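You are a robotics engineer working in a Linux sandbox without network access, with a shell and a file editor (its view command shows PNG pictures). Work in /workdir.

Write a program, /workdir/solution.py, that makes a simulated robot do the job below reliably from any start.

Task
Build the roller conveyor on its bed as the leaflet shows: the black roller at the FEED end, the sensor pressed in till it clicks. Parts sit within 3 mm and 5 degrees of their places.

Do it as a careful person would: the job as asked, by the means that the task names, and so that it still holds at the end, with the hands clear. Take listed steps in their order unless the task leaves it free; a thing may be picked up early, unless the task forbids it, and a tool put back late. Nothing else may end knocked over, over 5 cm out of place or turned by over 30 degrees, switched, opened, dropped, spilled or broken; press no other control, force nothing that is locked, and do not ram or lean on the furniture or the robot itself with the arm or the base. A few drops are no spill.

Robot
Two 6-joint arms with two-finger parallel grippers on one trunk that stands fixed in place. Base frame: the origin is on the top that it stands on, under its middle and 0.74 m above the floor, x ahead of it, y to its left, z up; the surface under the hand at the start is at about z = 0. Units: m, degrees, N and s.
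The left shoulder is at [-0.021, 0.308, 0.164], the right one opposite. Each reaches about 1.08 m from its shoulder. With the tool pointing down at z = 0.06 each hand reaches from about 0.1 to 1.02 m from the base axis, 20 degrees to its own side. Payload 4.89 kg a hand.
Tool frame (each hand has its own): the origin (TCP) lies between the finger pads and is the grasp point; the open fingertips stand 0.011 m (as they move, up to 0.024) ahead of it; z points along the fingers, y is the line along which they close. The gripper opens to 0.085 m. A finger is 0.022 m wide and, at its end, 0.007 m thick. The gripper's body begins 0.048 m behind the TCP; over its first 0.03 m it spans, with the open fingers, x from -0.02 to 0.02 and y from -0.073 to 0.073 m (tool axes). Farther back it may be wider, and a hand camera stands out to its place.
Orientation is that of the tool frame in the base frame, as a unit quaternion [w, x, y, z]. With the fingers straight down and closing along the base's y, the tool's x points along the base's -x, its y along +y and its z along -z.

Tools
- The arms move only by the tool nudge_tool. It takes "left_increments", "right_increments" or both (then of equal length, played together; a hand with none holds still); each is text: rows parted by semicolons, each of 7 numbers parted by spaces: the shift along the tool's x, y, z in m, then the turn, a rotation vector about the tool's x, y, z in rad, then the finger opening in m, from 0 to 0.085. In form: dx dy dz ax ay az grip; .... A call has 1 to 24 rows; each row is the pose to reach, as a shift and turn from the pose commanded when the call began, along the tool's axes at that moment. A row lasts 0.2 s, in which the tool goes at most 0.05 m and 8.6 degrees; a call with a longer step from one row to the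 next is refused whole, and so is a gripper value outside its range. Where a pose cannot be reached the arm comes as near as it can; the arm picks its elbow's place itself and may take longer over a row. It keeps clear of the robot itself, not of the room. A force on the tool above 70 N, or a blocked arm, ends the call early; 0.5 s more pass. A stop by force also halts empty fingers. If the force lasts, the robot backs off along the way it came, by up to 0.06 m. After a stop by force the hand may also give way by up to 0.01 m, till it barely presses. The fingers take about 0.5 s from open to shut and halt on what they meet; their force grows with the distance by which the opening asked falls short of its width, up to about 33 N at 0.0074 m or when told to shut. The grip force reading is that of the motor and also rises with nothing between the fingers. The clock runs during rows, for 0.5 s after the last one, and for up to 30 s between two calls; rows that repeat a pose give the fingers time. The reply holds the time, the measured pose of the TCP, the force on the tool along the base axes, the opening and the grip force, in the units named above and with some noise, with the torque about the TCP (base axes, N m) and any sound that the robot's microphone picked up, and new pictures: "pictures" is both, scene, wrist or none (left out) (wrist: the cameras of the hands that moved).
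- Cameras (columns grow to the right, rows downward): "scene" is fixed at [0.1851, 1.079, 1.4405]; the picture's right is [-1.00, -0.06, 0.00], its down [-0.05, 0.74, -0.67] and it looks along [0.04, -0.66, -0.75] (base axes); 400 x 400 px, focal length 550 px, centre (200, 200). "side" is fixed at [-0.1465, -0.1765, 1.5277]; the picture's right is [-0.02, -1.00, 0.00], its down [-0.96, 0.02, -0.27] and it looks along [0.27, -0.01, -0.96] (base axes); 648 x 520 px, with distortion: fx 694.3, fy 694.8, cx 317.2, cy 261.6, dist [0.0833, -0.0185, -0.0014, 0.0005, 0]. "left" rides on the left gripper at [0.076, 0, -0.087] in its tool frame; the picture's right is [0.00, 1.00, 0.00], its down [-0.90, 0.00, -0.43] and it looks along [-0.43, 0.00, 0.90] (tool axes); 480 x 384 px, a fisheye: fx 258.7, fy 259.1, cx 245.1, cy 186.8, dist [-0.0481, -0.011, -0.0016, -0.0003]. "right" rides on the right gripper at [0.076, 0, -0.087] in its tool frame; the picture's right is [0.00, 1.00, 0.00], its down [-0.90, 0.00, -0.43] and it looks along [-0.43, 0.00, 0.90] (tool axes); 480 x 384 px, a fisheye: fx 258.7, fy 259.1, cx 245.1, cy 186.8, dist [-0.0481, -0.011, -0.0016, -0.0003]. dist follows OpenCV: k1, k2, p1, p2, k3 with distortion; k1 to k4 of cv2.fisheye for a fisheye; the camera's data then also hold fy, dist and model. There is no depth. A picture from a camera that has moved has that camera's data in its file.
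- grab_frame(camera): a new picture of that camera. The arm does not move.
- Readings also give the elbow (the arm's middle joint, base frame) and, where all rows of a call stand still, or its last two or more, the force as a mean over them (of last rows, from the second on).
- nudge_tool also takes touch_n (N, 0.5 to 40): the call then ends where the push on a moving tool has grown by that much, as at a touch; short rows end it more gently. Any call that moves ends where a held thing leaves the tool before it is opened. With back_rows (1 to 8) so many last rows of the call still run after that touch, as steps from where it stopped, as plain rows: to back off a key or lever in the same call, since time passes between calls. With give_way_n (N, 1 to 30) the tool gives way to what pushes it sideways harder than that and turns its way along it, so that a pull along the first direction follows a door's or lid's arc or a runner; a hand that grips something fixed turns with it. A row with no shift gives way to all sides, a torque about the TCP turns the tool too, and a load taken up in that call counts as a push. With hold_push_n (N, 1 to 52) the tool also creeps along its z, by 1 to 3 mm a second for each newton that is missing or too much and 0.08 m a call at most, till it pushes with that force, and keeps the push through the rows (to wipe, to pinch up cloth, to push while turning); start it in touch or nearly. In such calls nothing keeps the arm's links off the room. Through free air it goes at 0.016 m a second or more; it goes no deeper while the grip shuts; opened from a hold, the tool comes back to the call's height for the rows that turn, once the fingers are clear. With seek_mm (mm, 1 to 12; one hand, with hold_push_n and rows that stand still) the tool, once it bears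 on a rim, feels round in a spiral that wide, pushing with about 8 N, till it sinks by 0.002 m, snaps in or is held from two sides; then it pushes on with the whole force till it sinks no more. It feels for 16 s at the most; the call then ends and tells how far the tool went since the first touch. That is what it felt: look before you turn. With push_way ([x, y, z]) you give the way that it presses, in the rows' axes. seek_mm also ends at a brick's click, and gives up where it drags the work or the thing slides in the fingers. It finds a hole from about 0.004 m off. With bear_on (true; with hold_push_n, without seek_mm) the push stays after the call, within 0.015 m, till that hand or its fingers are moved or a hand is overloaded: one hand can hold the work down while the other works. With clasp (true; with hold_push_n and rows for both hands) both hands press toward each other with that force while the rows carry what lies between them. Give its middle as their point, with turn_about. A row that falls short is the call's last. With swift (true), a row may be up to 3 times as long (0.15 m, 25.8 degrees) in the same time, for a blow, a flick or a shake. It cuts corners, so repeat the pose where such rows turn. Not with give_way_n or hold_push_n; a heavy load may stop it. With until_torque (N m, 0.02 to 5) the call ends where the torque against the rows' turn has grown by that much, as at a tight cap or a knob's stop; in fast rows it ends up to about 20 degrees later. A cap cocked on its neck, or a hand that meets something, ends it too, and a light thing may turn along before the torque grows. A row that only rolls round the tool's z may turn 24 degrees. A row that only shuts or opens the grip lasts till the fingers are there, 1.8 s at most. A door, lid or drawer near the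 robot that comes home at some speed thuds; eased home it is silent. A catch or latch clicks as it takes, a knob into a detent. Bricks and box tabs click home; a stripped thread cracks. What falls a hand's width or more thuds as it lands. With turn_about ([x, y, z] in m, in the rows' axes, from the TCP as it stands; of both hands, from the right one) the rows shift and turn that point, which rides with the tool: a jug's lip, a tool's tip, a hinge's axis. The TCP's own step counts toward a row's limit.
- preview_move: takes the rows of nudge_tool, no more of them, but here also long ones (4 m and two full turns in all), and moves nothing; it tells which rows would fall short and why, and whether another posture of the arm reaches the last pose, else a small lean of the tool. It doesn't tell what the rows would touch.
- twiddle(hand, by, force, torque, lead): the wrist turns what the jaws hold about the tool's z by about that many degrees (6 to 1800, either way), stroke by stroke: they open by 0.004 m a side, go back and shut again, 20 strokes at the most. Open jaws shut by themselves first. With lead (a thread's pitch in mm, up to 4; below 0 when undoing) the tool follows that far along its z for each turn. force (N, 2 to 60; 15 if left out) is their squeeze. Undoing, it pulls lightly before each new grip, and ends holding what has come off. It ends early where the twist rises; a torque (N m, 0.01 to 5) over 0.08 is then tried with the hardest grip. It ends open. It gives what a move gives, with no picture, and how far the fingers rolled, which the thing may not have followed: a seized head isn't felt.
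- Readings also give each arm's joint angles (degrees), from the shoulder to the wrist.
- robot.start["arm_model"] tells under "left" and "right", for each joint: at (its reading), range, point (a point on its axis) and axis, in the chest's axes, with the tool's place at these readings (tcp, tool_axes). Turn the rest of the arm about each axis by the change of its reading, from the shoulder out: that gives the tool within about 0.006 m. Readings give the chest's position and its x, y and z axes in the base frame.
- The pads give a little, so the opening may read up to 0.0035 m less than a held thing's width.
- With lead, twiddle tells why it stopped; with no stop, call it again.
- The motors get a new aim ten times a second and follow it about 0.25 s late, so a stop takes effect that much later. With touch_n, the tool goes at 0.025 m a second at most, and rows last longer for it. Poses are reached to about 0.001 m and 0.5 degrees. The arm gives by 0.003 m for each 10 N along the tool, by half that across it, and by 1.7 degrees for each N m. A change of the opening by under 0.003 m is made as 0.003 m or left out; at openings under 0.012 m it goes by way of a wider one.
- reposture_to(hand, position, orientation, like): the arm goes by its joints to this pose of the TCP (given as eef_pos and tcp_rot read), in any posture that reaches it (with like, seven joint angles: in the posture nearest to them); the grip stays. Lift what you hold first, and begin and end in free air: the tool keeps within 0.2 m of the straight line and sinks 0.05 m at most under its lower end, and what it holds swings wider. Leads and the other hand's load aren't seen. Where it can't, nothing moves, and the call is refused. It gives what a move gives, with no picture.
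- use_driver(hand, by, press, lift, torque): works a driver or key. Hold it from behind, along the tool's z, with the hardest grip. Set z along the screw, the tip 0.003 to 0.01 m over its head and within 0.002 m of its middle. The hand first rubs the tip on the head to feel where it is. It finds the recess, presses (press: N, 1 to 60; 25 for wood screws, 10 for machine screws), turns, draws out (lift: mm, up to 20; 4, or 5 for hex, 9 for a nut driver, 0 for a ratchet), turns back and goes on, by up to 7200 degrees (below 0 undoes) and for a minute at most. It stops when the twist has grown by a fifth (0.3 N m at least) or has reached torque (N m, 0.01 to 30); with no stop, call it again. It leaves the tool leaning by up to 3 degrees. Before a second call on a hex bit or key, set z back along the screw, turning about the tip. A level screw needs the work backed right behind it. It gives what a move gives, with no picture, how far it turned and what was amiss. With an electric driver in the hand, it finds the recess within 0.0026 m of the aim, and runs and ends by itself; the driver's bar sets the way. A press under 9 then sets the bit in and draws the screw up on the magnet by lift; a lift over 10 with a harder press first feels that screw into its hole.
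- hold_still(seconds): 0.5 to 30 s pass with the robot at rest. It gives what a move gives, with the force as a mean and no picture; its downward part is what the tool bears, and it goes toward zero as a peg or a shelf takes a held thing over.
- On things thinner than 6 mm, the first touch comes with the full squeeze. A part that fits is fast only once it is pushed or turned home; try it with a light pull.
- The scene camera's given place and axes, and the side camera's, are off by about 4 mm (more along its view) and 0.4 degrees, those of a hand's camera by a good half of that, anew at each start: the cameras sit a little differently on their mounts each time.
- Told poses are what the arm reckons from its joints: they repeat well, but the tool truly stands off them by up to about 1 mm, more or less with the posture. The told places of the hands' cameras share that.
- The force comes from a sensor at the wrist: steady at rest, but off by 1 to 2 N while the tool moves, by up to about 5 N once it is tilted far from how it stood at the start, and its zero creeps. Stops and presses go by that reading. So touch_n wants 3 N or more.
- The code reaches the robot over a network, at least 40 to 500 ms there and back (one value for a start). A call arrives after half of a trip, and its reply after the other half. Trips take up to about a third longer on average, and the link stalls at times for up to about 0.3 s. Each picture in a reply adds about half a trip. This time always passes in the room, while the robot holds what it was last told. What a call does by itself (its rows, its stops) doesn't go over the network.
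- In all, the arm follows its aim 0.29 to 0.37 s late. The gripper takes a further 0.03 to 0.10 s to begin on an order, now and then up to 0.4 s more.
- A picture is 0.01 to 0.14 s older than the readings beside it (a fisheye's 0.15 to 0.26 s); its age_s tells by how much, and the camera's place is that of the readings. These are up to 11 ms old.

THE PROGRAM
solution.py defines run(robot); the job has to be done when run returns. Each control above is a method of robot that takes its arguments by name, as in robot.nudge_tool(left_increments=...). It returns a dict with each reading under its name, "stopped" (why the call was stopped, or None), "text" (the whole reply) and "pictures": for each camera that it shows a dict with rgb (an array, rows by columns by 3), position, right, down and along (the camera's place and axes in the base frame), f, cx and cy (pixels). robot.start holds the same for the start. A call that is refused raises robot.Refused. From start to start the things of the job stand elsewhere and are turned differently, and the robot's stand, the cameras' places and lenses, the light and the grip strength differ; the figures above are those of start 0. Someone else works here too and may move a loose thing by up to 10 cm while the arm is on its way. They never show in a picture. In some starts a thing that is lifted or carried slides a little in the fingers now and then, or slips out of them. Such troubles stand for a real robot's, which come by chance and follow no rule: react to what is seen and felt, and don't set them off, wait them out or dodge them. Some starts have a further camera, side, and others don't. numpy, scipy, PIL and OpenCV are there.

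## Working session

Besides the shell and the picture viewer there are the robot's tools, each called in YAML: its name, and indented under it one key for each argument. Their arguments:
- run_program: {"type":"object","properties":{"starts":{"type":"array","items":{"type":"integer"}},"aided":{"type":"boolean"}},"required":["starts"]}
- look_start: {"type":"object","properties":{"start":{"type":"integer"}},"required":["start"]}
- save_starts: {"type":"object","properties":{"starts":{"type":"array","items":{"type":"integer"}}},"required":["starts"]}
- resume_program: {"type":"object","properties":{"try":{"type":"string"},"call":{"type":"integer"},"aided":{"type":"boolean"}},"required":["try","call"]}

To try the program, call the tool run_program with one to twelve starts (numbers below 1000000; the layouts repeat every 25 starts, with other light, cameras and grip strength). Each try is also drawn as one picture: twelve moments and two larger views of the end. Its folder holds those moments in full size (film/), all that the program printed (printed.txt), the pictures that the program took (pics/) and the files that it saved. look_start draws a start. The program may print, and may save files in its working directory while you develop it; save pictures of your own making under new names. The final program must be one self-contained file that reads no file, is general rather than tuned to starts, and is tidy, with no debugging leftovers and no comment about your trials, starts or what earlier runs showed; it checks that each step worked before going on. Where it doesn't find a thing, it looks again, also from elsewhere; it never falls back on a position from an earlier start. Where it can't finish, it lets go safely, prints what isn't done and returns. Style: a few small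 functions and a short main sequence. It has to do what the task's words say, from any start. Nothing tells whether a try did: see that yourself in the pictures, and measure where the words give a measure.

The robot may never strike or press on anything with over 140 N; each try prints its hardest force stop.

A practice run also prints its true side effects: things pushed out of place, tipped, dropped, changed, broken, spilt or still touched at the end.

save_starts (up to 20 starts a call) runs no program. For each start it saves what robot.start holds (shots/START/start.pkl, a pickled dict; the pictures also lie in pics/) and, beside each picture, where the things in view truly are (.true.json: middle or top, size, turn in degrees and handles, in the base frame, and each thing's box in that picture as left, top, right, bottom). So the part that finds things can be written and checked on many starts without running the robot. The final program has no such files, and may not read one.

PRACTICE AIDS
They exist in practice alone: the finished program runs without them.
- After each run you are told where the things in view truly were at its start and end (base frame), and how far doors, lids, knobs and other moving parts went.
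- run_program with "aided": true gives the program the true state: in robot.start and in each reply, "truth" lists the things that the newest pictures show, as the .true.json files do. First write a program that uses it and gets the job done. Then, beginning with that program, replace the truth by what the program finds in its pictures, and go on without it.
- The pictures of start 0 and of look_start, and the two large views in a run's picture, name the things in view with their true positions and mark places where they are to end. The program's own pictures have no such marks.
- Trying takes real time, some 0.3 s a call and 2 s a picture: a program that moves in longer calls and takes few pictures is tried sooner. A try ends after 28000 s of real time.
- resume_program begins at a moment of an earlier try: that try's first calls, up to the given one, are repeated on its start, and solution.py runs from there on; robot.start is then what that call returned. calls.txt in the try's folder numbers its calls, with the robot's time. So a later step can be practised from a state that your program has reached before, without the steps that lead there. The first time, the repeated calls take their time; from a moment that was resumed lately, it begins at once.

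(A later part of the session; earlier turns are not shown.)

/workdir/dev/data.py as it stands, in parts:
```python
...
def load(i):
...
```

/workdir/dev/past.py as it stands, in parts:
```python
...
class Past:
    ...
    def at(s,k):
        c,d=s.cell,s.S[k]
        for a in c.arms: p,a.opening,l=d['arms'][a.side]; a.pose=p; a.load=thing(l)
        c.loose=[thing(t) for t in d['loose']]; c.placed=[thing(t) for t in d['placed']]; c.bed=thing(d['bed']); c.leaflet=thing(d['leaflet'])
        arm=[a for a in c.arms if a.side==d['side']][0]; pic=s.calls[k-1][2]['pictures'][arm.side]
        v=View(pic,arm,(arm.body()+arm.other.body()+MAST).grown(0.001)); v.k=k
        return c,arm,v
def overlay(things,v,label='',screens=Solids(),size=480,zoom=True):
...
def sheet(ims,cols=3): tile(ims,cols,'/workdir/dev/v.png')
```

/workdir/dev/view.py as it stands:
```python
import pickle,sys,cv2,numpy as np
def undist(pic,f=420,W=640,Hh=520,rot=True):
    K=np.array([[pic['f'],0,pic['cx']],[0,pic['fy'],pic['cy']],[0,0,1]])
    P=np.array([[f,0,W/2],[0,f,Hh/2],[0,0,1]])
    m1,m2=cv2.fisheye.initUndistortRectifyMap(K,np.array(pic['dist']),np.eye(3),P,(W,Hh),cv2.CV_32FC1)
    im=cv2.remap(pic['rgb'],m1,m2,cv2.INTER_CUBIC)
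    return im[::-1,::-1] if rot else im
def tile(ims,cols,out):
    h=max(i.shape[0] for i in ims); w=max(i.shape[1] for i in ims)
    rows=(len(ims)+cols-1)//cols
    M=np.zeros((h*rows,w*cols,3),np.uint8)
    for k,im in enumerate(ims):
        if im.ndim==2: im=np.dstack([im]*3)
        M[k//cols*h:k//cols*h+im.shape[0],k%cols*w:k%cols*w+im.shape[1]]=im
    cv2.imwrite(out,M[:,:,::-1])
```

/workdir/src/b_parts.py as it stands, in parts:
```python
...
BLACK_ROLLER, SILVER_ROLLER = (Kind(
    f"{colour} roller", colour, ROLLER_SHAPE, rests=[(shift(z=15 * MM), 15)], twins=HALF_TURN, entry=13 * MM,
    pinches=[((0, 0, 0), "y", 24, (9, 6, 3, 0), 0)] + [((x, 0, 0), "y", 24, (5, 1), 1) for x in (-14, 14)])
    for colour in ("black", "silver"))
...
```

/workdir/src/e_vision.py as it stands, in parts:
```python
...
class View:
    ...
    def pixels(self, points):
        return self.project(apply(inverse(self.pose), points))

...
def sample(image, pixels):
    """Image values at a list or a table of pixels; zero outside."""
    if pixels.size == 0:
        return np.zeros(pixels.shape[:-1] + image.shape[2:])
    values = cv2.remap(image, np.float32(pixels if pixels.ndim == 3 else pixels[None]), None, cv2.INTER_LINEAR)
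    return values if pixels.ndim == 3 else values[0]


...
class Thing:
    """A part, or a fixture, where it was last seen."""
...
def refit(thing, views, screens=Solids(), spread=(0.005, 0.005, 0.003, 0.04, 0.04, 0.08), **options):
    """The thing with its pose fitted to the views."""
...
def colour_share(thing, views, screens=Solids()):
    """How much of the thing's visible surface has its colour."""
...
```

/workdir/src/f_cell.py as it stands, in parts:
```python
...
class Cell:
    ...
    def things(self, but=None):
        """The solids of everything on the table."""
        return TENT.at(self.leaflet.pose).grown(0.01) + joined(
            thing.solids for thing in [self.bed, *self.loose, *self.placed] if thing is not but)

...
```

```bash
cd /workdir/dev && cat > t36.py <<'E'
from past import *
import e_vision,functools
cases=pickle.load(open('/tmp/silver.pkl','rb'))
PP=functools.cache(Past)
data=[]
for lab,run,ks,pose in cases:
    P=PP(run); views=[P.at(j)[2] for j in ks]; c=P.cell; c.loose=[t for t in c.loose if np.linalg.norm(t.middle-pose[:3,3])>0.02]
    data.append((lab,run,ks,pose,views,c.things()))
def make(offs,shine):
  def find_edges(view, pixels, normals, reach, shiny):
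    steps = np.arange(-reach - 1.5, reach + 1.51, 0.5)
    line=pixels[:, None] + steps[:, None] * normals[:, None]; tang=(normals[:,::-1]*[1,-1])[:,None]
    profile = np.mean([sample(view.image, line+o*tang) for o in offs],axis=0)
    change = profile[:, 2:] - profile[:, :-2]
    if shiny: change = shine * change - (shine-0.5) * change.mean(2, keepdims=True)
    slope = np.linalg.norm(change, axis=2) / np.sqrt(profile[:, 1:-1].sum(2) + 30)
    before, peak, after = slope[:, :-2], slope[:, 1:-1], slope[:, 2:]
    steps = steps[2:-2]
    merit = np.minimum(peak, 1.5) * np.exp(-(steps / reach) ** 2) * (peak >= before) * (peak > after)
    best = np.arange(len(pixels)), merit.argmax(1)
    bend = np.minimum(before[best] - 2 * peak[best] + after[best], -1e-6)
    return steps[best[1]] + np.clip(0.25 * (before[best] - after[best]) / bend, -0.5, 0.5), peak[best] * (merit[best] > 0)
  return find_edges
def q(x): return np.round(np.percentile(x,[0,5,25,50,75,95,100]),2)
lab=np.array([d[0] for d in data]); low=np.array([Thing(SILVER_ROLLER,d[3]).lowest<0.022 for d in data]); print('low phantoms',np.sum(low&(lab==0)))
for offs,shine in ((0,),2.5),((-2,0,2),2.5),((-3,-1,1,3),2.5),((-2,0,2),1.5):
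    e_vision.find_edges=make(offs,shine)
    fits=[refit(Thing(SILVER_ROLLER,d[3]),d[4],d[5],reaches=(3,2,1.5,1.5)) for d in data]
    s=np.array([f.support for f in fits]); s1=np.array([min(refit(f,[v],d[5],spread=[1e-5]*6,reaches=(1.5,)).support for v in d[4]) for f,d in zip(fits,data)])
    print(offs,shine,'\n real',q(s[lab==1]),q(s1[lab==1]),'\n phantom',q(s[lab==0]),q(s1[lab==0]),'\n low',q(s[low&(lab==0)]),q(s1[low&(lab==0)]))
sh=np.array([colour_share(f,d[4],d[5]) for f,d in zip(fits,data)]); print(q(sh[lab==1]),q(sh[lab==0]))
ph=sorted([(f.support,i) for i,f in enumerate(fits) if not lab[i] and low[i]])[::-1][:8]
sheet([overlay([fits[i]],v,f'{s:.2f}',data[i][5],size=220) for s,i in ph for v in data[i][4]],8)
E
time python t36.py
```

```text
low phantoms 9
(0,) 2.5 
 real [0.48 0.57 0.76 0.81 0.87 0.93 0.94] [0.45 0.53 0.7  0.76 0.84 0.92 0.94] 
 phantom [0.31 0.34 0.39 0.46 0.53 0.62 0.76] [0.   0.   0.   0.2  0.36 0.52 0.54] 
 low [0.35 0.35 0.37 0.48 0.54 0.61 0.65] [0.   0.05 0.28 0.37 0.44 0.53 0.53]
(-2, 0, 2) 2.5 
 real [0.44 0.54 0.73 0.79 0.85 0.91 0.94] [0.38 0.51 0.67 0.75 0.82 0.88 0.92] 
 phantom [0.31 0.35 0.39 0.46 0.53 0.63 0.72] [0.   0.   0.   0.18 0.35 0.5  0.54] 
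 low [0.35 0.36 0.38 0.48 0.55 0.63 0.67] [0.   0.   0.27 0.36 0.44 0.54 0.54]
(-3, -1, 1, 3) 2.5 
 real [0.44 0.54 0.71 0.78 0.85 0.9  0.93] [0.37 0.48 0.63 0.73 0.81 0.89 0.92] 
 phantom [0.31 0.35 0.4  0.45 0.53 0.63 0.67] [0.   0.   0.   0.19 0.35 0.52 0.6 ] 
 low [0.36 0.36 0.37 0.49 0.59 0.64 0.65] [0.   0.   0.31 0.35 0.47 0.56 0.59]
(-2, 0, 2) 1.5 
 real [0.43 0.53 0.71 0.77 0.82 0.88 0.91] [0.37 0.51 0.63 0.71 0.79 0.87 0.89] 
 phantom [0.32 0.35 0.39 0.45 0.52 0.63 0.7 ] [0.   0.   0.   0.2  0.36 0.47 0.59] 
 low [0.33 0.35 0.39 0.48 0.53 0.61 0.66] [0.   0.   0.3  0.37 0.45 0.49 0.5 ]
[0.41 0.44 0.49 0.53 0.57 0.66 0.69] [0.26 0.28 0.39 0.49 0.57 0.67 0.73]
real	0m17.960s
user	0m21.575s
sys	0m2.538s
```

View /workdir/dev/v.png

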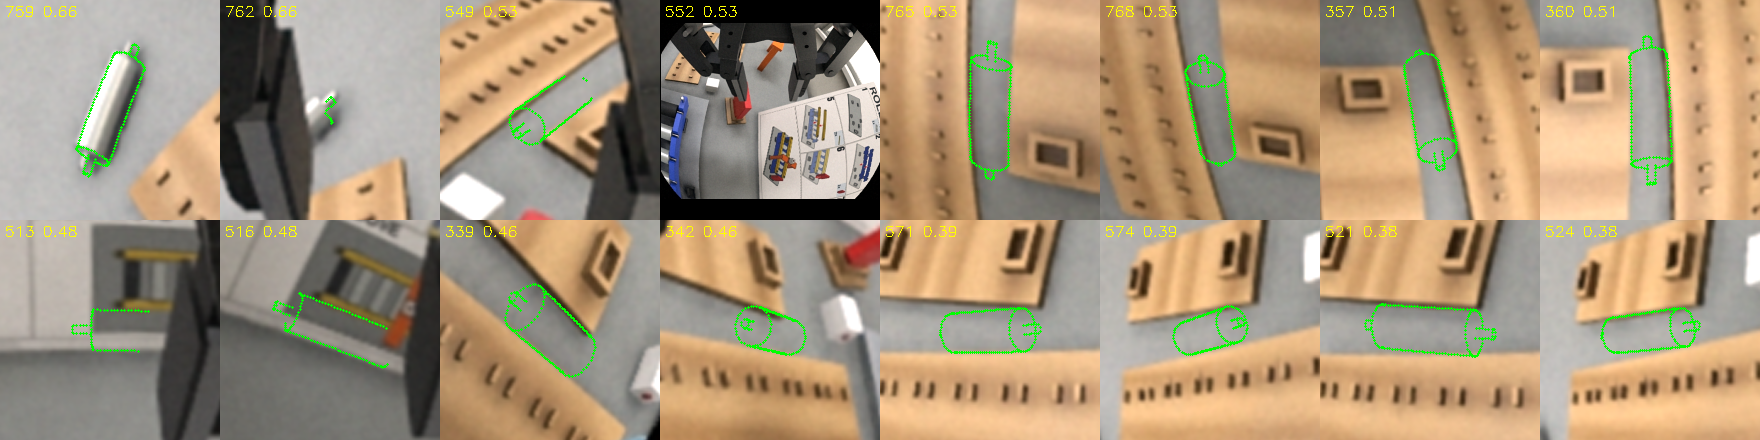

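```bash
cd /workdir; wc -l src/*.py; cat src/a_geometry.py src/b_parts.py src/c_arm.py
```

```text
  211 src/a_geometry.py
  191 src/b_parts.py
  135 src/c_arm.py
  230 src/d_motion.py
  295 src/e_vision.py
  172 src/f_cell.py
  170 src/g_plan.py
  114 src/h_find.py
  244 src/i_hands.py
  137 src/j_job.py
 1899 total
"""Builds the roller conveyor on its bed, in the leaflet's order.

The hand cameras find and measure every part with its 3-D model. Each part is picked, measured
again in the fingers, lowered into its seat under a force guard, released and checked.
Lengths are in metres unless a table says millimetres; poses are 4 x 4 matrices.
"""
import bisect
import functools
import itertools
from dataclasses import dataclass, field

import cv2
import numpy as np
from scipy.spatial.transform import Rotation

MM = 0.001
UP = np.array([0.0, 0.0, 1.0])


class Setback(Exception):
    """A step did not work out; the part in hand is looked for and tried again."""


def log(*args):  # dev
    print(*[round(float(a), 4) if isinstance(a, (float, np.floating)) else a for a in args], flush=True)  # dev


def show(pose_a, pose_b):  # dev
    return np.round(offset(pose_a, pose_b) * [1000, 1000, 1000, 57.3, 57.3, 57.3], 1).tolist()  # dev


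# ---------------------------------------------------------------- geometry

def shift(x=0.0, y=0.0, z=0.0):
    pose = np.eye(4)
    pose[:3, 3] = x, y, z
    return pose


def twist(vector):
    """The pose for a shift and a rotation vector."""
    pose = shift(*vector[:3])
    pose[:3, :3] = Rotation.from_rotvec(vector[3:]).as_matrix()
    return pose


def turn(axis, degrees):
    return twist(np.radians(degrees) * np.eye(6)["xyz".index(axis) + 3])


def inverse(pose):
    back = np.eye(4)
    back[:3, :3] = pose[:3, :3].T
    back[:3, 3] = -pose[:3, :3].T @ pose[:3, 3]
    return back


def offset(start, goal):
    """Shift and rotation vector from one pose to another, in the first one's axes."""
    step = inverse(start) @ goal
    return np.r_[step[:3, 3], Rotation.from_matrix(step[:3, :3]).as_rotvec()]


def apply(pose, points):
    return np.asarray(points) @ pose[:3, :3].T + pose[:3, 3]


def unit(vectors):
    return vectors / (np.linalg.norm(vectors, axis=-1, keepdims=True) + 1e-12)


def lean(pose):
    """Degrees between a tool's fingers and straight down."""
    return np.degrees(np.arccos(np.clip(-pose[2, 2], -1, 1)))


def heading_of(pose):
    """Degrees from the base's x axis to the pose's, seen from above."""
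    return np.degrees(np.arctan2(pose[1, 0], pose[0, 0]))


def pose_error(start, goal):
    """Distance in metres and angle in degrees between two poses."""
    step = offset(start, goal)
    return np.linalg.norm(step[:3]), np.degrees(np.linalg.norm(step[3:]))


class Solids:
    """A set of boxes, each with a pose, half sizes and a rounding radius added all round."""

    def __init__(self, poses=(), halves=(), radii=()):
        self.poses = np.reshape(poses, (-1, 4, 4))
        self.halves = np.reshape(halves, (-1, 3))
        self.radii = np.reshape(radii, -1)

    def __add__(self, other):
        return Solids(np.concatenate([self.poses, other.poses]),
                      np.concatenate([self.halves, other.halves]),
                      np.concatenate([self.radii, other.radii]))

    def __iter__(self):
        return zip(self.poses, self.halves, self.radii)

    def at(self, pose):
        return Solids(pose @ self.poses, self.halves, self.radii)

    def grown(self, margin):
        return Solids(self.poses, self.halves, self.radii + margin)

    def distance(self, points):
        """Signed distance from each point to the nearest solid."""
        nearest = np.full(np.shape(points)[:-1], 1.0)
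        for solid in self:
            nearest = np.minimum(nearest, box_distance(points, *solid))
        return nearest

    def gap(self, clouds, room, enough=0.04):
        """For each cloud of spheres with radii room, its gap to the solids, as far as it is under enough."""
        low, high = clouds.min(1) - room.max() - enough, clouds.max(1) + room.max() + enough
        extent = np.einsum("nij,nj->ni", np.abs(self.poses[:, :3, :3]), self.halves) + self.radii[:, None]
        middles = self.poses[:, :3, 3]
        close = np.all(((middles + extent)[:, None] > low) & ((middles - extent)[:, None] < high), axis=2)
        gaps = np.full(len(clouds), enough)
        for solid, rows in zip(self, close):
            if rows.any():
                gaps[rows] = np.minimum(gaps[rows], (box_distance(clouds[rows], *solid) - room).min(1))
        return gaps

    def above(self, height):
        """The solids whose middles are higher than that."""
        keep = self.poses[:, 2, 3] > height
        return Solids(self.poses[keep], self.halves[keep], self.radii[keep])

    def hides(self, eye, points):
        """Whether a solid stands between the eye and each point."""
        hidden = np.zeros(len(points), bool)
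        rays, middles = unit(points - eye), self.poses[:, :3, 3] - eye
        bounds = np.linalg.norm(self.halves, axis=1) + self.radii * 1.8
        aimed = np.sum(middles ** 2, axis=1)[:, None] - np.maximum(middles @ rays.T, 0) ** 2 < bounds[:, None] ** 2
        for (pose, half, radius), rows in zip(self, aimed):
            if rows.any():
                start, way = (points[rows] - pose[:3, 3]) @ pose[:3, :3], (eye - points[rows]) @ pose[:3, :3] + 1e-12
                hidden[rows] |= (passes_rod(start, way, half[0], radius - 0.3 * MM) if radius > half[1:].max()
                                 else passes_box(start, way, half + radius - 0.15 * MM))
        return hidden

    def skin(self, spacing):
        """Points on the faces of the boxes, and the rounding radius of each."""
        points, radii = [], []
        for pose, half, radius in self:
            ticks = [np.linspace(-h, h, int(np.ceil(2 * h / spacing)) + 1) for h in half]
            lattice = np.stack(np.meshgrid(*ticks), -1).reshape(-1, 3)
            lattice = lattice[np.any(np.abs(lattice) > half - 1e-9, axis=1)]
            points.append(apply(pose, lattice))
            radii.append(np.full(len(lattice), radius))
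        return np.concatenate(points), np.concatenate(radii)

    def shell(self, spacing):
        """Points on the outside of the solids."""
        points = []
        for pose, half, radius in self:
            box = Solids([pose], [half + [radius / 2, radius, radius] if radius > 0 else half + radius], [0])
            local = apply(inverse(pose), box.skin(spacing)[0])
            if radius > 0:
                local[:, 1:] *= radius / np.maximum(np.hypot(*local[:, 1:].T), radius)[:, None]
            points.append(apply(pose, local))
        return np.concatenate(points)


def box_distance(points, pose, half, radius):
    x, y, z = (np.abs(points @ pose[:3, k] - pose[:3, 3] @ pose[:3, k]) - half[k] for k in range(3))
    outside = np.sqrt(np.maximum(x, 0) ** 2 + np.maximum(y, 0) ** 2 + np.maximum(z, 0) ** 2)
    return outside + np.minimum(np.maximum(np.maximum(x, y), z), 0) - radius


def passes_box(start, way, half):
    """Whether the segments from start along way cut a box round the origin."""
    one, two = ((-half - start) / way).T, ((half - start) / way).T
    return functools.reduce(np.maximum, np.minimum(one, two), 0) < functools.reduce(np.minimum, np.maximum(one, two), 1)


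def passes_rod(start, way, half_length, radius):
    """Whether the segments from start along way cut a rod that lies on the x axis."""
    square = np.sum(way[:, 1:] ** 2, axis=1)
    middle = -np.sum(start[:, 1:] * way[:, 1:], axis=1) / square
    miss = np.sum((start[:, 1:] + middle[:, None] * way[:, 1:]) ** 2, axis=1)
    half_chord = np.sqrt(np.maximum(radius ** 2 - miss, 0) / square)
    ends = (np.array([[-1], [1]]) * (half_length + radius / 2) - start[:, 0]) / way[:, 0]
    enter = np.maximum(np.maximum(middle - half_chord, ends.min(0)), 0)
    return enter < np.minimum(np.minimum(middle + half_chord, ends.max(0)), 1)


def blocks(*spans):
    """Boxes from (x0, x1, y0, y1, z0, z1) in millimetres."""
    spans = np.sort(np.reshape(spans, (-1, 3, 2)) * MM, axis=2)
    return Solids([shift(*middle) for middle in spans.mean(2)],
                  np.diff(spans, axis=2) / 2, np.zeros(len(spans)))


def rod(start, end, radius):
    """A capsule between two points."""
    start, end = np.asarray(start, float), np.asarray(end, float)
    along = unit(end - start)
    across = unit(np.cross(along, np.eye(3)[np.argmin(np.abs(along))]))
    pose = shift(*(start + end) / 2)
    pose[:3, :3] = np.c_[along, across, np.cross(along, across)]
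    return Solids([pose], [np.linalg.norm(end - start) / 2, 0, 0], [radius])


def joined(solids):
    return sum(solids, Solids())
from c_arm import *


# ---------------------------------------------------------------- the parts (tables in millimetres)

CELL = 3 * MM
HOLDER_HEIGHT = 18 * MM


@dataclass(eq=False)
class Kind:
    """A sort of part: its shape, how it can lie, and where it can be pinched."""
    name: str
    colour: str
    solids: Solids
    rests: list         # poses in which it lies on the table, each with the height to look for it at
    twins: list = ()    # turns after which it fits its seat just as well
    pinches: list = ()  # point between the pads, closing axis, width, depths past the point, and cost
    entry: float = 0.0  # how far it slides into its seat
    marks: Solids = None
    lookalikes: list = ()  # turns about its middle after which it looks much the same from afar

    @property
    def length(self):
        return np.ptp(self.core, axis=0).max()

    @property
    def least_share(self):
        """How much of its surface must show its colour; fixtures and grey parts are told by their edges."""
        return 0.0 if self.marks else 0.25 if self.colour in ("silver", "white") else 0.6

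    def edges(self):
        """Points along the outer edges of its boxes, and the piece of edge that each stands for."""
        solids = self.solids + (self.marks or Solids())
        spacing = np.clip(solids.halves.max() / 30, 1.5 * MM, 6 * MM)
        points, ways = [np.zeros((0, 3))], [np.zeros((0, 3))]
        for (pose, half, radius), axis in itertools.product(solids, range(3)):
            count = int(max(2 * half[axis] / spacing, min(half[axis] / MM, 5)) + 0.5) * (radius == 0)
            along, one, two = np.roll(np.eye(3), -axis, axis=0)
            line = np.outer((np.arange(count) + 0.5) / max(count, 1) * 2 - 1, along * half * 0.95)
            for a, b in itertools.product((-1, 1), repeat=2):
                edge = line + (a * one + b * two) * half
                filled = sum(solids.distance(apply(pose, edge + (c * one + d * two) * 0.2 * MM)) < 0
                             for c, d in itertools.product((-1, 1), repeat=2))
                points.append(apply(pose, edge[filled == 1]))
                ways.append(np.tile(pose[:3, axis] * 2 * half[axis] / max(count, 1), (len(points[-1]), 1)))
        return np.concatenate(points), np.concatenate(ways)

    def outline(self, eye):
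        """Its edges, together with the contours of its round bodies as seen from an eye."""
        lines = [self.edges]
        for pose, half, radius in self.solids:
            if radius:
                points, ways = rod_contour(apply(inverse(pose), eye), half[0] + radius / 2, radius)
                lines.append((apply(pose, points), ways @ pose[:3, :3].T))
        return [np.concatenate(column) for column in zip(*lines)]

    def core(self):
        """Points just under its surface."""
        points = self.solids.grown(-1.5 * MM).shell(np.clip(self.solids.halves.max() / 15, 3 * MM, 8 * MM))
        return points[self.solids.distance(points) < -MM]

    def section(self, pose, height):
        """A template of its cut at a height: positive on the part, negative in a band round it."""
        points = level_grid(np.linalg.norm(apply(pose, self.core)[:, :2], axis=1).max() + 0.015, height)
        distance = self.solids.at(pose).distance(points)
        inside = np.clip(0.5 - distance / CELL, 0, 1)
        band = (distance > 1.5 * MM) & (distance < 11 * MM)
        return np.float32(inside / inside.sum() - band / band.sum())

    def grasps(self):
        """Each way to hold it: a cost, the tool's pose in the part's axes, and the width."""
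        headings = {"x": turn("z", 90), "y": np.eye(4), "z": turn("x", 90)}
        return [(cost + 0.25 * rank, shift(*np.multiply(point, MM)) @ headings[axis] @ turn("y", angle) @ flip
                 @ shift(z=depth * MM - fingertip(width * MM)), width * MM)
                for point, axis, width, depths, cost in self.pinches for rank, depth in enumerate(depths)
                for angle in range(0, 360, 15) for flip in HALF_TURN]

    def templates(self):
        """For each way to lie: the pose, and a template for each of some heights."""
        return [(pose, {height * MM: self.section(pose, height * MM)}) for pose, height in self.rests]


def level_grid(reach, height):
    """A square of points round the z axis, rows along y and columns along x."""
    size = int(reach / CELL)
    y, x = np.mgrid[-size:size + 1, -size:size + 1] * CELL
    return np.stack([x, y, np.full_like(x, height)], -1)


def rod_contour(eye, half_length, radius):
    """The two sides and the two rims of a cylinder on the x axis, in pieces of 2 mm."""
    facing = np.arctan2(eye[2], eye[1])
    spread = np.arccos(min(radius / np.hypot(*eye[1:]), 1))
    stations = np.arange(MM - half_length, half_length, 2 * MM)
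    rim = np.arange(0, 2 * np.pi, 2 * MM / radius)
    angles = np.r_[np.repeat([facing - spread, facing + spread], len(stations)), rim, rim]
    x = np.r_[stations, stations, np.repeat([-half_length, half_length], len(rim))]
    ways = np.c_[0 * x, -np.sin(angles), np.cos(angles)]
    ways[:2 * len(stations)] = 1, 0, 0
    return np.c_[x, radius * np.cos(angles), radius * np.sin(angles)], ways * 2 * MM


def socket(x, y, half_x, half_y, low, high, wall):
    """Four walls round a hole."""
    return blocks(*[span for s in (-1, 1) for span in (
        (x + s * half_x, x + s * (half_x - wall), y - half_y, y + half_y, low, high),
        (x - half_x + wall, x + half_x - wall, y + s * half_y, y + s * (half_y - wall), low, high))])


def cylinder(half_length, radius):
    """A capsule along x that stands for a cylinder: half of each round end counts toward its length."""
    return Solids([np.eye(4)], [(half_length - radius / 2) * MM, 0, 0], [radius * MM])


def lying(axis, degrees, lift):
    return shift(z=lift * MM) @ turn(axis, degrees)


NOTCHES = (-100, -60, -20, 20, 60, 100)
HALF_TURN = [np.eye(4), turn("z", 180)]
SOCKETS = (joined(socket(x, y, 14, 9, 12, 24, 3) for x in (-90, 90) for y in (-40, 40))
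           + joined(socket(40, y, 13, 9, 12, 24, 3) for y in (-68, 68)) + socket(145, 0, 11, 24, 12, 24, 3))
BED = Kind("bed", "black", SOCKETS, [(np.eye(4), 20)], marks=blocks((-160, 160, -85, 85, 0, 12)))

TEETH = list(itertools.pairwise((-131.5, *NOTCHES, 131.5)))
FRAME = Kind(
    "side frame", "blue",
    blocks((-128, 128, -5, 5, 14, 36), (-100, -80, -5, 5, 0, 14), (80, 100, -5, 5, 0, 14),
           *[(a + 3.5, b - 3.5, -5, 5, 36, 47) for a, b in TEETH],
           *[(max(a + 5.5, -128) - 2 * (a < -130), b - 5.5 + 2 * (b > 130), -5, 5, 47, 50) for a, b in TEETH],
           (-120.5, -115.5, -2.5, 2.5, 50, 62), (115.5, 120.5, -2.5, 2.5, 50, 62)),
    rests=[(shift(z=8 * MM), 42), (lying("x", 90, 5), 8)], twins=HALF_TURN, entry=12 * MM,
    pinches=[((x, 0, 36), "y", 10, (24, 14, 6), abs(x) / 30) for x in (0, -40, 40, -80, 80)]
    + [((x, 0, 32), "z", 36, (3, 1), 0) for x in (-60, 60)])

ROLLER_SHAPE = cylinder(32.8, 12) + cylinder(44.7, 2.5)
BLACK_ROLLER, SILVER_ROLLER = (Kind(
    f"{colour} roller", colour, ROLLER_SHAPE, rests=[(shift(z=15 * MM), 15)], twins=HALF_TURN, entry=13 * MM,
    pinches=[((0, 0, 0), "y", 24, (9, 6, 3, 0), 0)] + [((x, 0, 0), "y", 24, (5, 1), 1) for x in (-14, 14)])
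    for colour in ("black", "silver"))

RAIL = Kind(
    "guide rail", "yellow",
    blocks((-112, 112, -6, 6, 0, 16)) + joined(socket(x, 0, 8, 6, 0, 16, 2.75) for x in (-118, 118)),
    rests=[(np.eye(4), 13), (lying("x", 90, 6), 10)], twins=HALF_TURN, entry=12 * MM,
    pinches=[((x, 0, 8), "y", 12, (5, 2, -1), abs(x) / 30) for x in (0, -40, 40, -80, 80)]
    + [((x, 0, 8), "z", 16, (4, 1), abs(x) / 60) for x in (-60, 60, -90, 90)],
    lookalikes=[turn("x", 90)])

END_STOP = Kind(
    "end stop", "red", blocks((-6, 6, -28, 28, 16, 72), (-6, 6, -20, 20, 0, 16)),
    rests=[(shift(z=8 * MM), 70), (lying("x", 90, 28), 54), (lying("y", 90, 6), 10)],
    twins=HALF_TURN, entry=12 * MM,
    pinches=[((0, 0, 58), "x", 12, (20, 12, 6), 0)] + [((0, 0, z), "y", 56, (4, 2), 2) for z in (48, 58)])

ARCH = Kind(
    "sensor arch", "orange",
    blocks((-9, 9, -73, -63, 0, 100), (-9, 9, 63, 73, 0, 100), (-16, 16, -73, 73, 100, 108))
    + socket(0, 0, 16, 16, 108, 116, 3.5),
    rests=[(shift(z=2 * MM), 107), (lying("y", 90, 14), 18)], twins=HALF_TURN, entry=12 * MM,
    pinches=[((0, 0, 108), "x", 32, (10, 5), 0)] + [((0, y, 104), "x", 32, (9,), 1) for y in (-40, 40)]
    + [((0, y, z), "y", 10, (8, 4), 2) for y in (-68, 68) for z in (60, 72, 82)])

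SENSOR = Kind(
    "sensor", "white", blocks((-12, 12, -12, 12, -15, 15)),
    rests=[(lying("y", 90, 12), 21)], twins=[turn("z", angle) for angle in (0, 90, 180, 270)], entry=8 * MM,
    pinches=[((0, 0, z), axis, 24, (8, 4, 0), (z - 2) / 20) for z in (2, 5.5, 8) for axis in "xy"],
    lookalikes=[turn("x", 90), turn("y", 90)])

SHEET = turn("x", 62)
PRINTS = blocks((35, 165, 10, 82, -4, 4), (-150, -50, 28, 72, -4, 4), (-185, -120, 112, 145, -4, 4),
                (-98, -48, 112, 150, -4, 4), (15, 80, 112, 145, -4, 4), (102, 175, 98, 118, -4, 4)).at(SHEET)
LEAFLET = Kind("leaflet", "ink", blocks((-210, 210, 0, 300, -3, 0)).at(SHEET), [],
               marks=blocks((35, 165, 10, 82, 0, 0.5)).at(SHEET))


def leaflet_templates():
    """The pictures on the lower part of the sheet, and the paper between them."""
    grids = [level_grid(0.24, height * MM) for height in (6, 20, 35, 50, 65, 80, 95, 110, 125, 145)]
    sheet = np.array([np.abs(LEAFLET.solids.distance(points)) < CELL for points in grids])
    ink = sheet & np.array([PRINTS.distance(points) < 0 for points in grids])
    weights = np.float32(ink / ink.sum() - (sheet & ~ink) / (sheet & ~ink).sum())
    return [(np.eye(4), {points[0, 0, 2]: template for points, template in zip(grids, weights)})]


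LEAFLET.templates = leaflet_templates()
from a_geometry import *


# ---------------------------------------------------------------- the arms

UPPER_ARM, FOREARM, SIDE_STEP, WRIST, HAND = 0.425, 0.392, 0.134, 0.1, 0.242
WIDE_OPEN = 0.085
MAST = (rod((-0.005, 0, 0.1), (-0.18, 0, 0.78), 0.03) + rod((0, 0, 0), (0, 0, 0.06), 0.05)
        + blocks((-90, 85, -35, 35, 45, 90), (-260, -50, -110, 110, 780, 960)))
# A posture is: heading, shoulder, elbow, the tool's pitch and side tilt, and its roll.
POSTURE_RANGE = np.radians([[-160, -90, 14, -100, -72, -166], [160, 105, 158, 100, 72, 166]])
LINK_RADII = np.array([0.06, 0.06, 0.05, 0.06, 0.038, 0.04, 0.04, 0.04])
LINK_BEADS = (3, 4, 14, 6, 14, 5, 5, 6)


def fingertip(opening):
    """How far the fingertips stand ahead of the TCP."""
    swing = 0.0376 - (WIDE_OPEN - opening) / 2
    return np.sqrt(0.05715 ** 2 - swing ** 2) - 0.0325


def finger_solids(opening):
    face, tip = opening / 2 / MM, fingertip(opening) / MM
    return blocks(*[span for s in (-1, 1) for span in (
        (-11, 11, s * face, s * (face + 7), tip - 38, tip),
        (-8, 8, s * (face + 7), s * (face + 13.5), tip - 38, tip - 6))])


def hand_solids(opening):
    """The gripper behind its fingers: linkage, palm, the camera and the box opposite it."""
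    face, tip = opening / 2 / MM, fingertip(opening) / MM
    spans = [span for s in (-1, 1) for span in (
        (-19.5, 19.5, s * face, s * (face + 16), -48, tip - 38),
        (-15, 15, s * (face + 16), s * (face + 38), -48, tip - 42),
        (-15, 15, s * 42, s * max(66, face + 34), -92, -34))]
    return blocks(*spans, (-20, 20, -42, 42, -98, -48), (-56, -31, -17, 17, -120, -81),
                  (37, 98, -15, 15, -126, -98), (62, 98, -15, 15, -98, -81))


@functools.cache
def hand_points(opening):
    """Points on the gripper, and the room that each needs."""
    fingers = finger_solids(opening).skin(0.0075)[0]
    body = hand_solids(opening).skin(0.022)[0]
    return np.r_[fingers, body], np.r_[np.zeros(len(fingers)), np.full(len(body), 0.004)]


class Linkage:
    """Kinematics and outline of one arm, kept to its elbow-up, wrist-out postures."""

    def __init__(self, shoulder):
        self.shoulder = np.array(shoulder)
        self.mirror = np.sign(shoulder[1])
        self.foot = rod(self.shoulder * [1, 1, 0], self.shoulder * [1, 1, 0.2], 0.076)

    def forward(self, postures):
        """Tool poses, and the two ends of each link's capsule."""
        heading, lift, bend, pitch, tilt, roll = np.atleast_2d(postures).T[..., None]
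        out = np.cos(heading) * [1, 0, 0] + np.sin(heading) * [0, 1, 0]
        side = self.mirror * np.cross(out, UP)
        upper = np.sin(lift) * out + np.cos(lift) * UP
        fore = np.sin(lift + bend) * out + np.cos(lift + bend) * UP
        ahead = np.cos(pitch) * out - np.sin(pitch) * UP
        z = np.cos(tilt) * self.mirror * np.cross(ahead, side) + np.sin(tilt) * side
        x = -np.cos(roll) * ahead + np.sin(roll) * np.cross(z, ahead)
        root = self.shoulder + 0 * out
        elbow = root + UPPER_ARM * upper
        wrist = elbow + FOREARM * fore
        knuckle = wrist + SIDE_STEP * side
        hub = knuckle + WRIST * ahead
        tools = np.tile(np.eye(4), (len(z), 1, 1))
        tools[:, :3] = np.stack([x, np.cross(z, x), z, hub + HAND * z], -1)
        links = np.array([
            (root - 0.1 * UP, root + 0.02 * UP),
            (root + 0.038 * side, root + 0.158 * side),
            (root + 0.138 * side, root + 0.138 * side + 0.4 * upper),
            (elbow - 0.012 * side, elbow + 0.147 * side),
            (elbow + 0.007 * side, wrist + 0.007 * side),
            (wrist - 0.013 * side, knuckle - 0.007 * side),
            (knuckle - 0.01 * ahead, hub + 0.01 * ahead),
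            (hub - 0.02 * z, hub + 0.12 * z)])
        return tools, links

    def tool(self, posture):
        return self.forward(posture)[0][0]

    def solve(self, tool, strict=True):
        """The posture that puts the tool at a pose; if strict, None where it is out of range."""
        x, z = tool[:3, 0], tool[:3, 2]
        hub = tool[:3, 3] - HAND * z - self.shoulder
        radius = np.hypot(*hub[:2])
        if strict and radius < SIDE_STEP + 0.015:
            return None
        heading = np.arctan2(hub[1], hub[0]) + self.mirror * np.arcsin(min(SIDE_STEP / radius, 1))
        out = np.array([np.cos(heading), np.sin(heading), 0])
        pitch = np.arctan2(-z @ out, -z[2])
        ahead = np.cos(pitch) * out - np.sin(pitch) * UP
        wrist = hub - WRIST * ahead
        reach, height = wrist @ out, wrist[2]
        cosine = (reach ** 2 + height ** 2 - UPPER_ARM ** 2 - FOREARM ** 2) / (2 * UPPER_ARM * FOREARM)
        bend = np.arccos(np.clip(cosine, -1, 1))
        lift = np.arctan2(reach, height) - np.arctan2(FOREARM * np.sin(bend),
                                                      UPPER_ARM + FOREARM * np.cos(bend))
        tilt = np.arcsin(np.clip(self.mirror * z @ np.cross(out, UP), -1, 1))
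        roll = np.arctan2(x @ np.cross(z, ahead), -x @ ahead)
        posture = np.array([heading, lift, bend, pitch, tilt, roll])
        within = np.all((POSTURE_RANGE[0] < posture) & (posture < POSTURE_RANGE[1]))
        return posture if within or not strict else None

    def solids(self, posture, opening):
        tools, links = self.forward(posture)
        return (joined(rod(*ends[:, 0], radius) for ends, radius in zip(links, LINK_RADII))
                + self.foot + (hand_solids(opening) + finger_solids(opening)).at(tools[0]))

    def self_gap(self, links, beads, hand, room):
        """For each posture, the gap from the wrist and hand to the rest of the arm, and to where its shoulder flips."""
        first = sum(LINK_BEADS[:5])
        points = np.concatenate([beads[:, first:], hand], axis=1)
        room = np.r_[np.repeat(LINK_RADII, LINK_BEADS)[first:], room]
        out = self.mirror * np.cross(UP, unit(links[1, 1] - links[1, 0]))
        reach = np.sum((links[-1, 0] - self.shoulder) * out, axis=1)
        gap = np.minimum((self.foot.distance(points) - room).min(1), reach - 0.05)
        for index in (0, 1, 2, 4):
            skip = sum(LINK_BEADS[5:7]) if index == 4 else 0
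            start, end = links[index][:, :, None]
            way, rest = end - start, points[:, skip:] - start
            share = np.clip(np.sum(rest * way, -1) / np.sum(way * way, -1), 0, 1)
            distance = np.linalg.norm(rest - share[..., None] * way, axis=-1)
            gap = np.minimum(gap, (distance - room[skip:]).min(1) - LINK_RADII[index])
        return gap


def link_beads(links):
    """Sphere centres strung along the links, for each posture."""
    return np.concatenate([np.linspace(*ends, count, axis=1) for ends, count in zip(links, LINK_BEADS)], axis=1)
```

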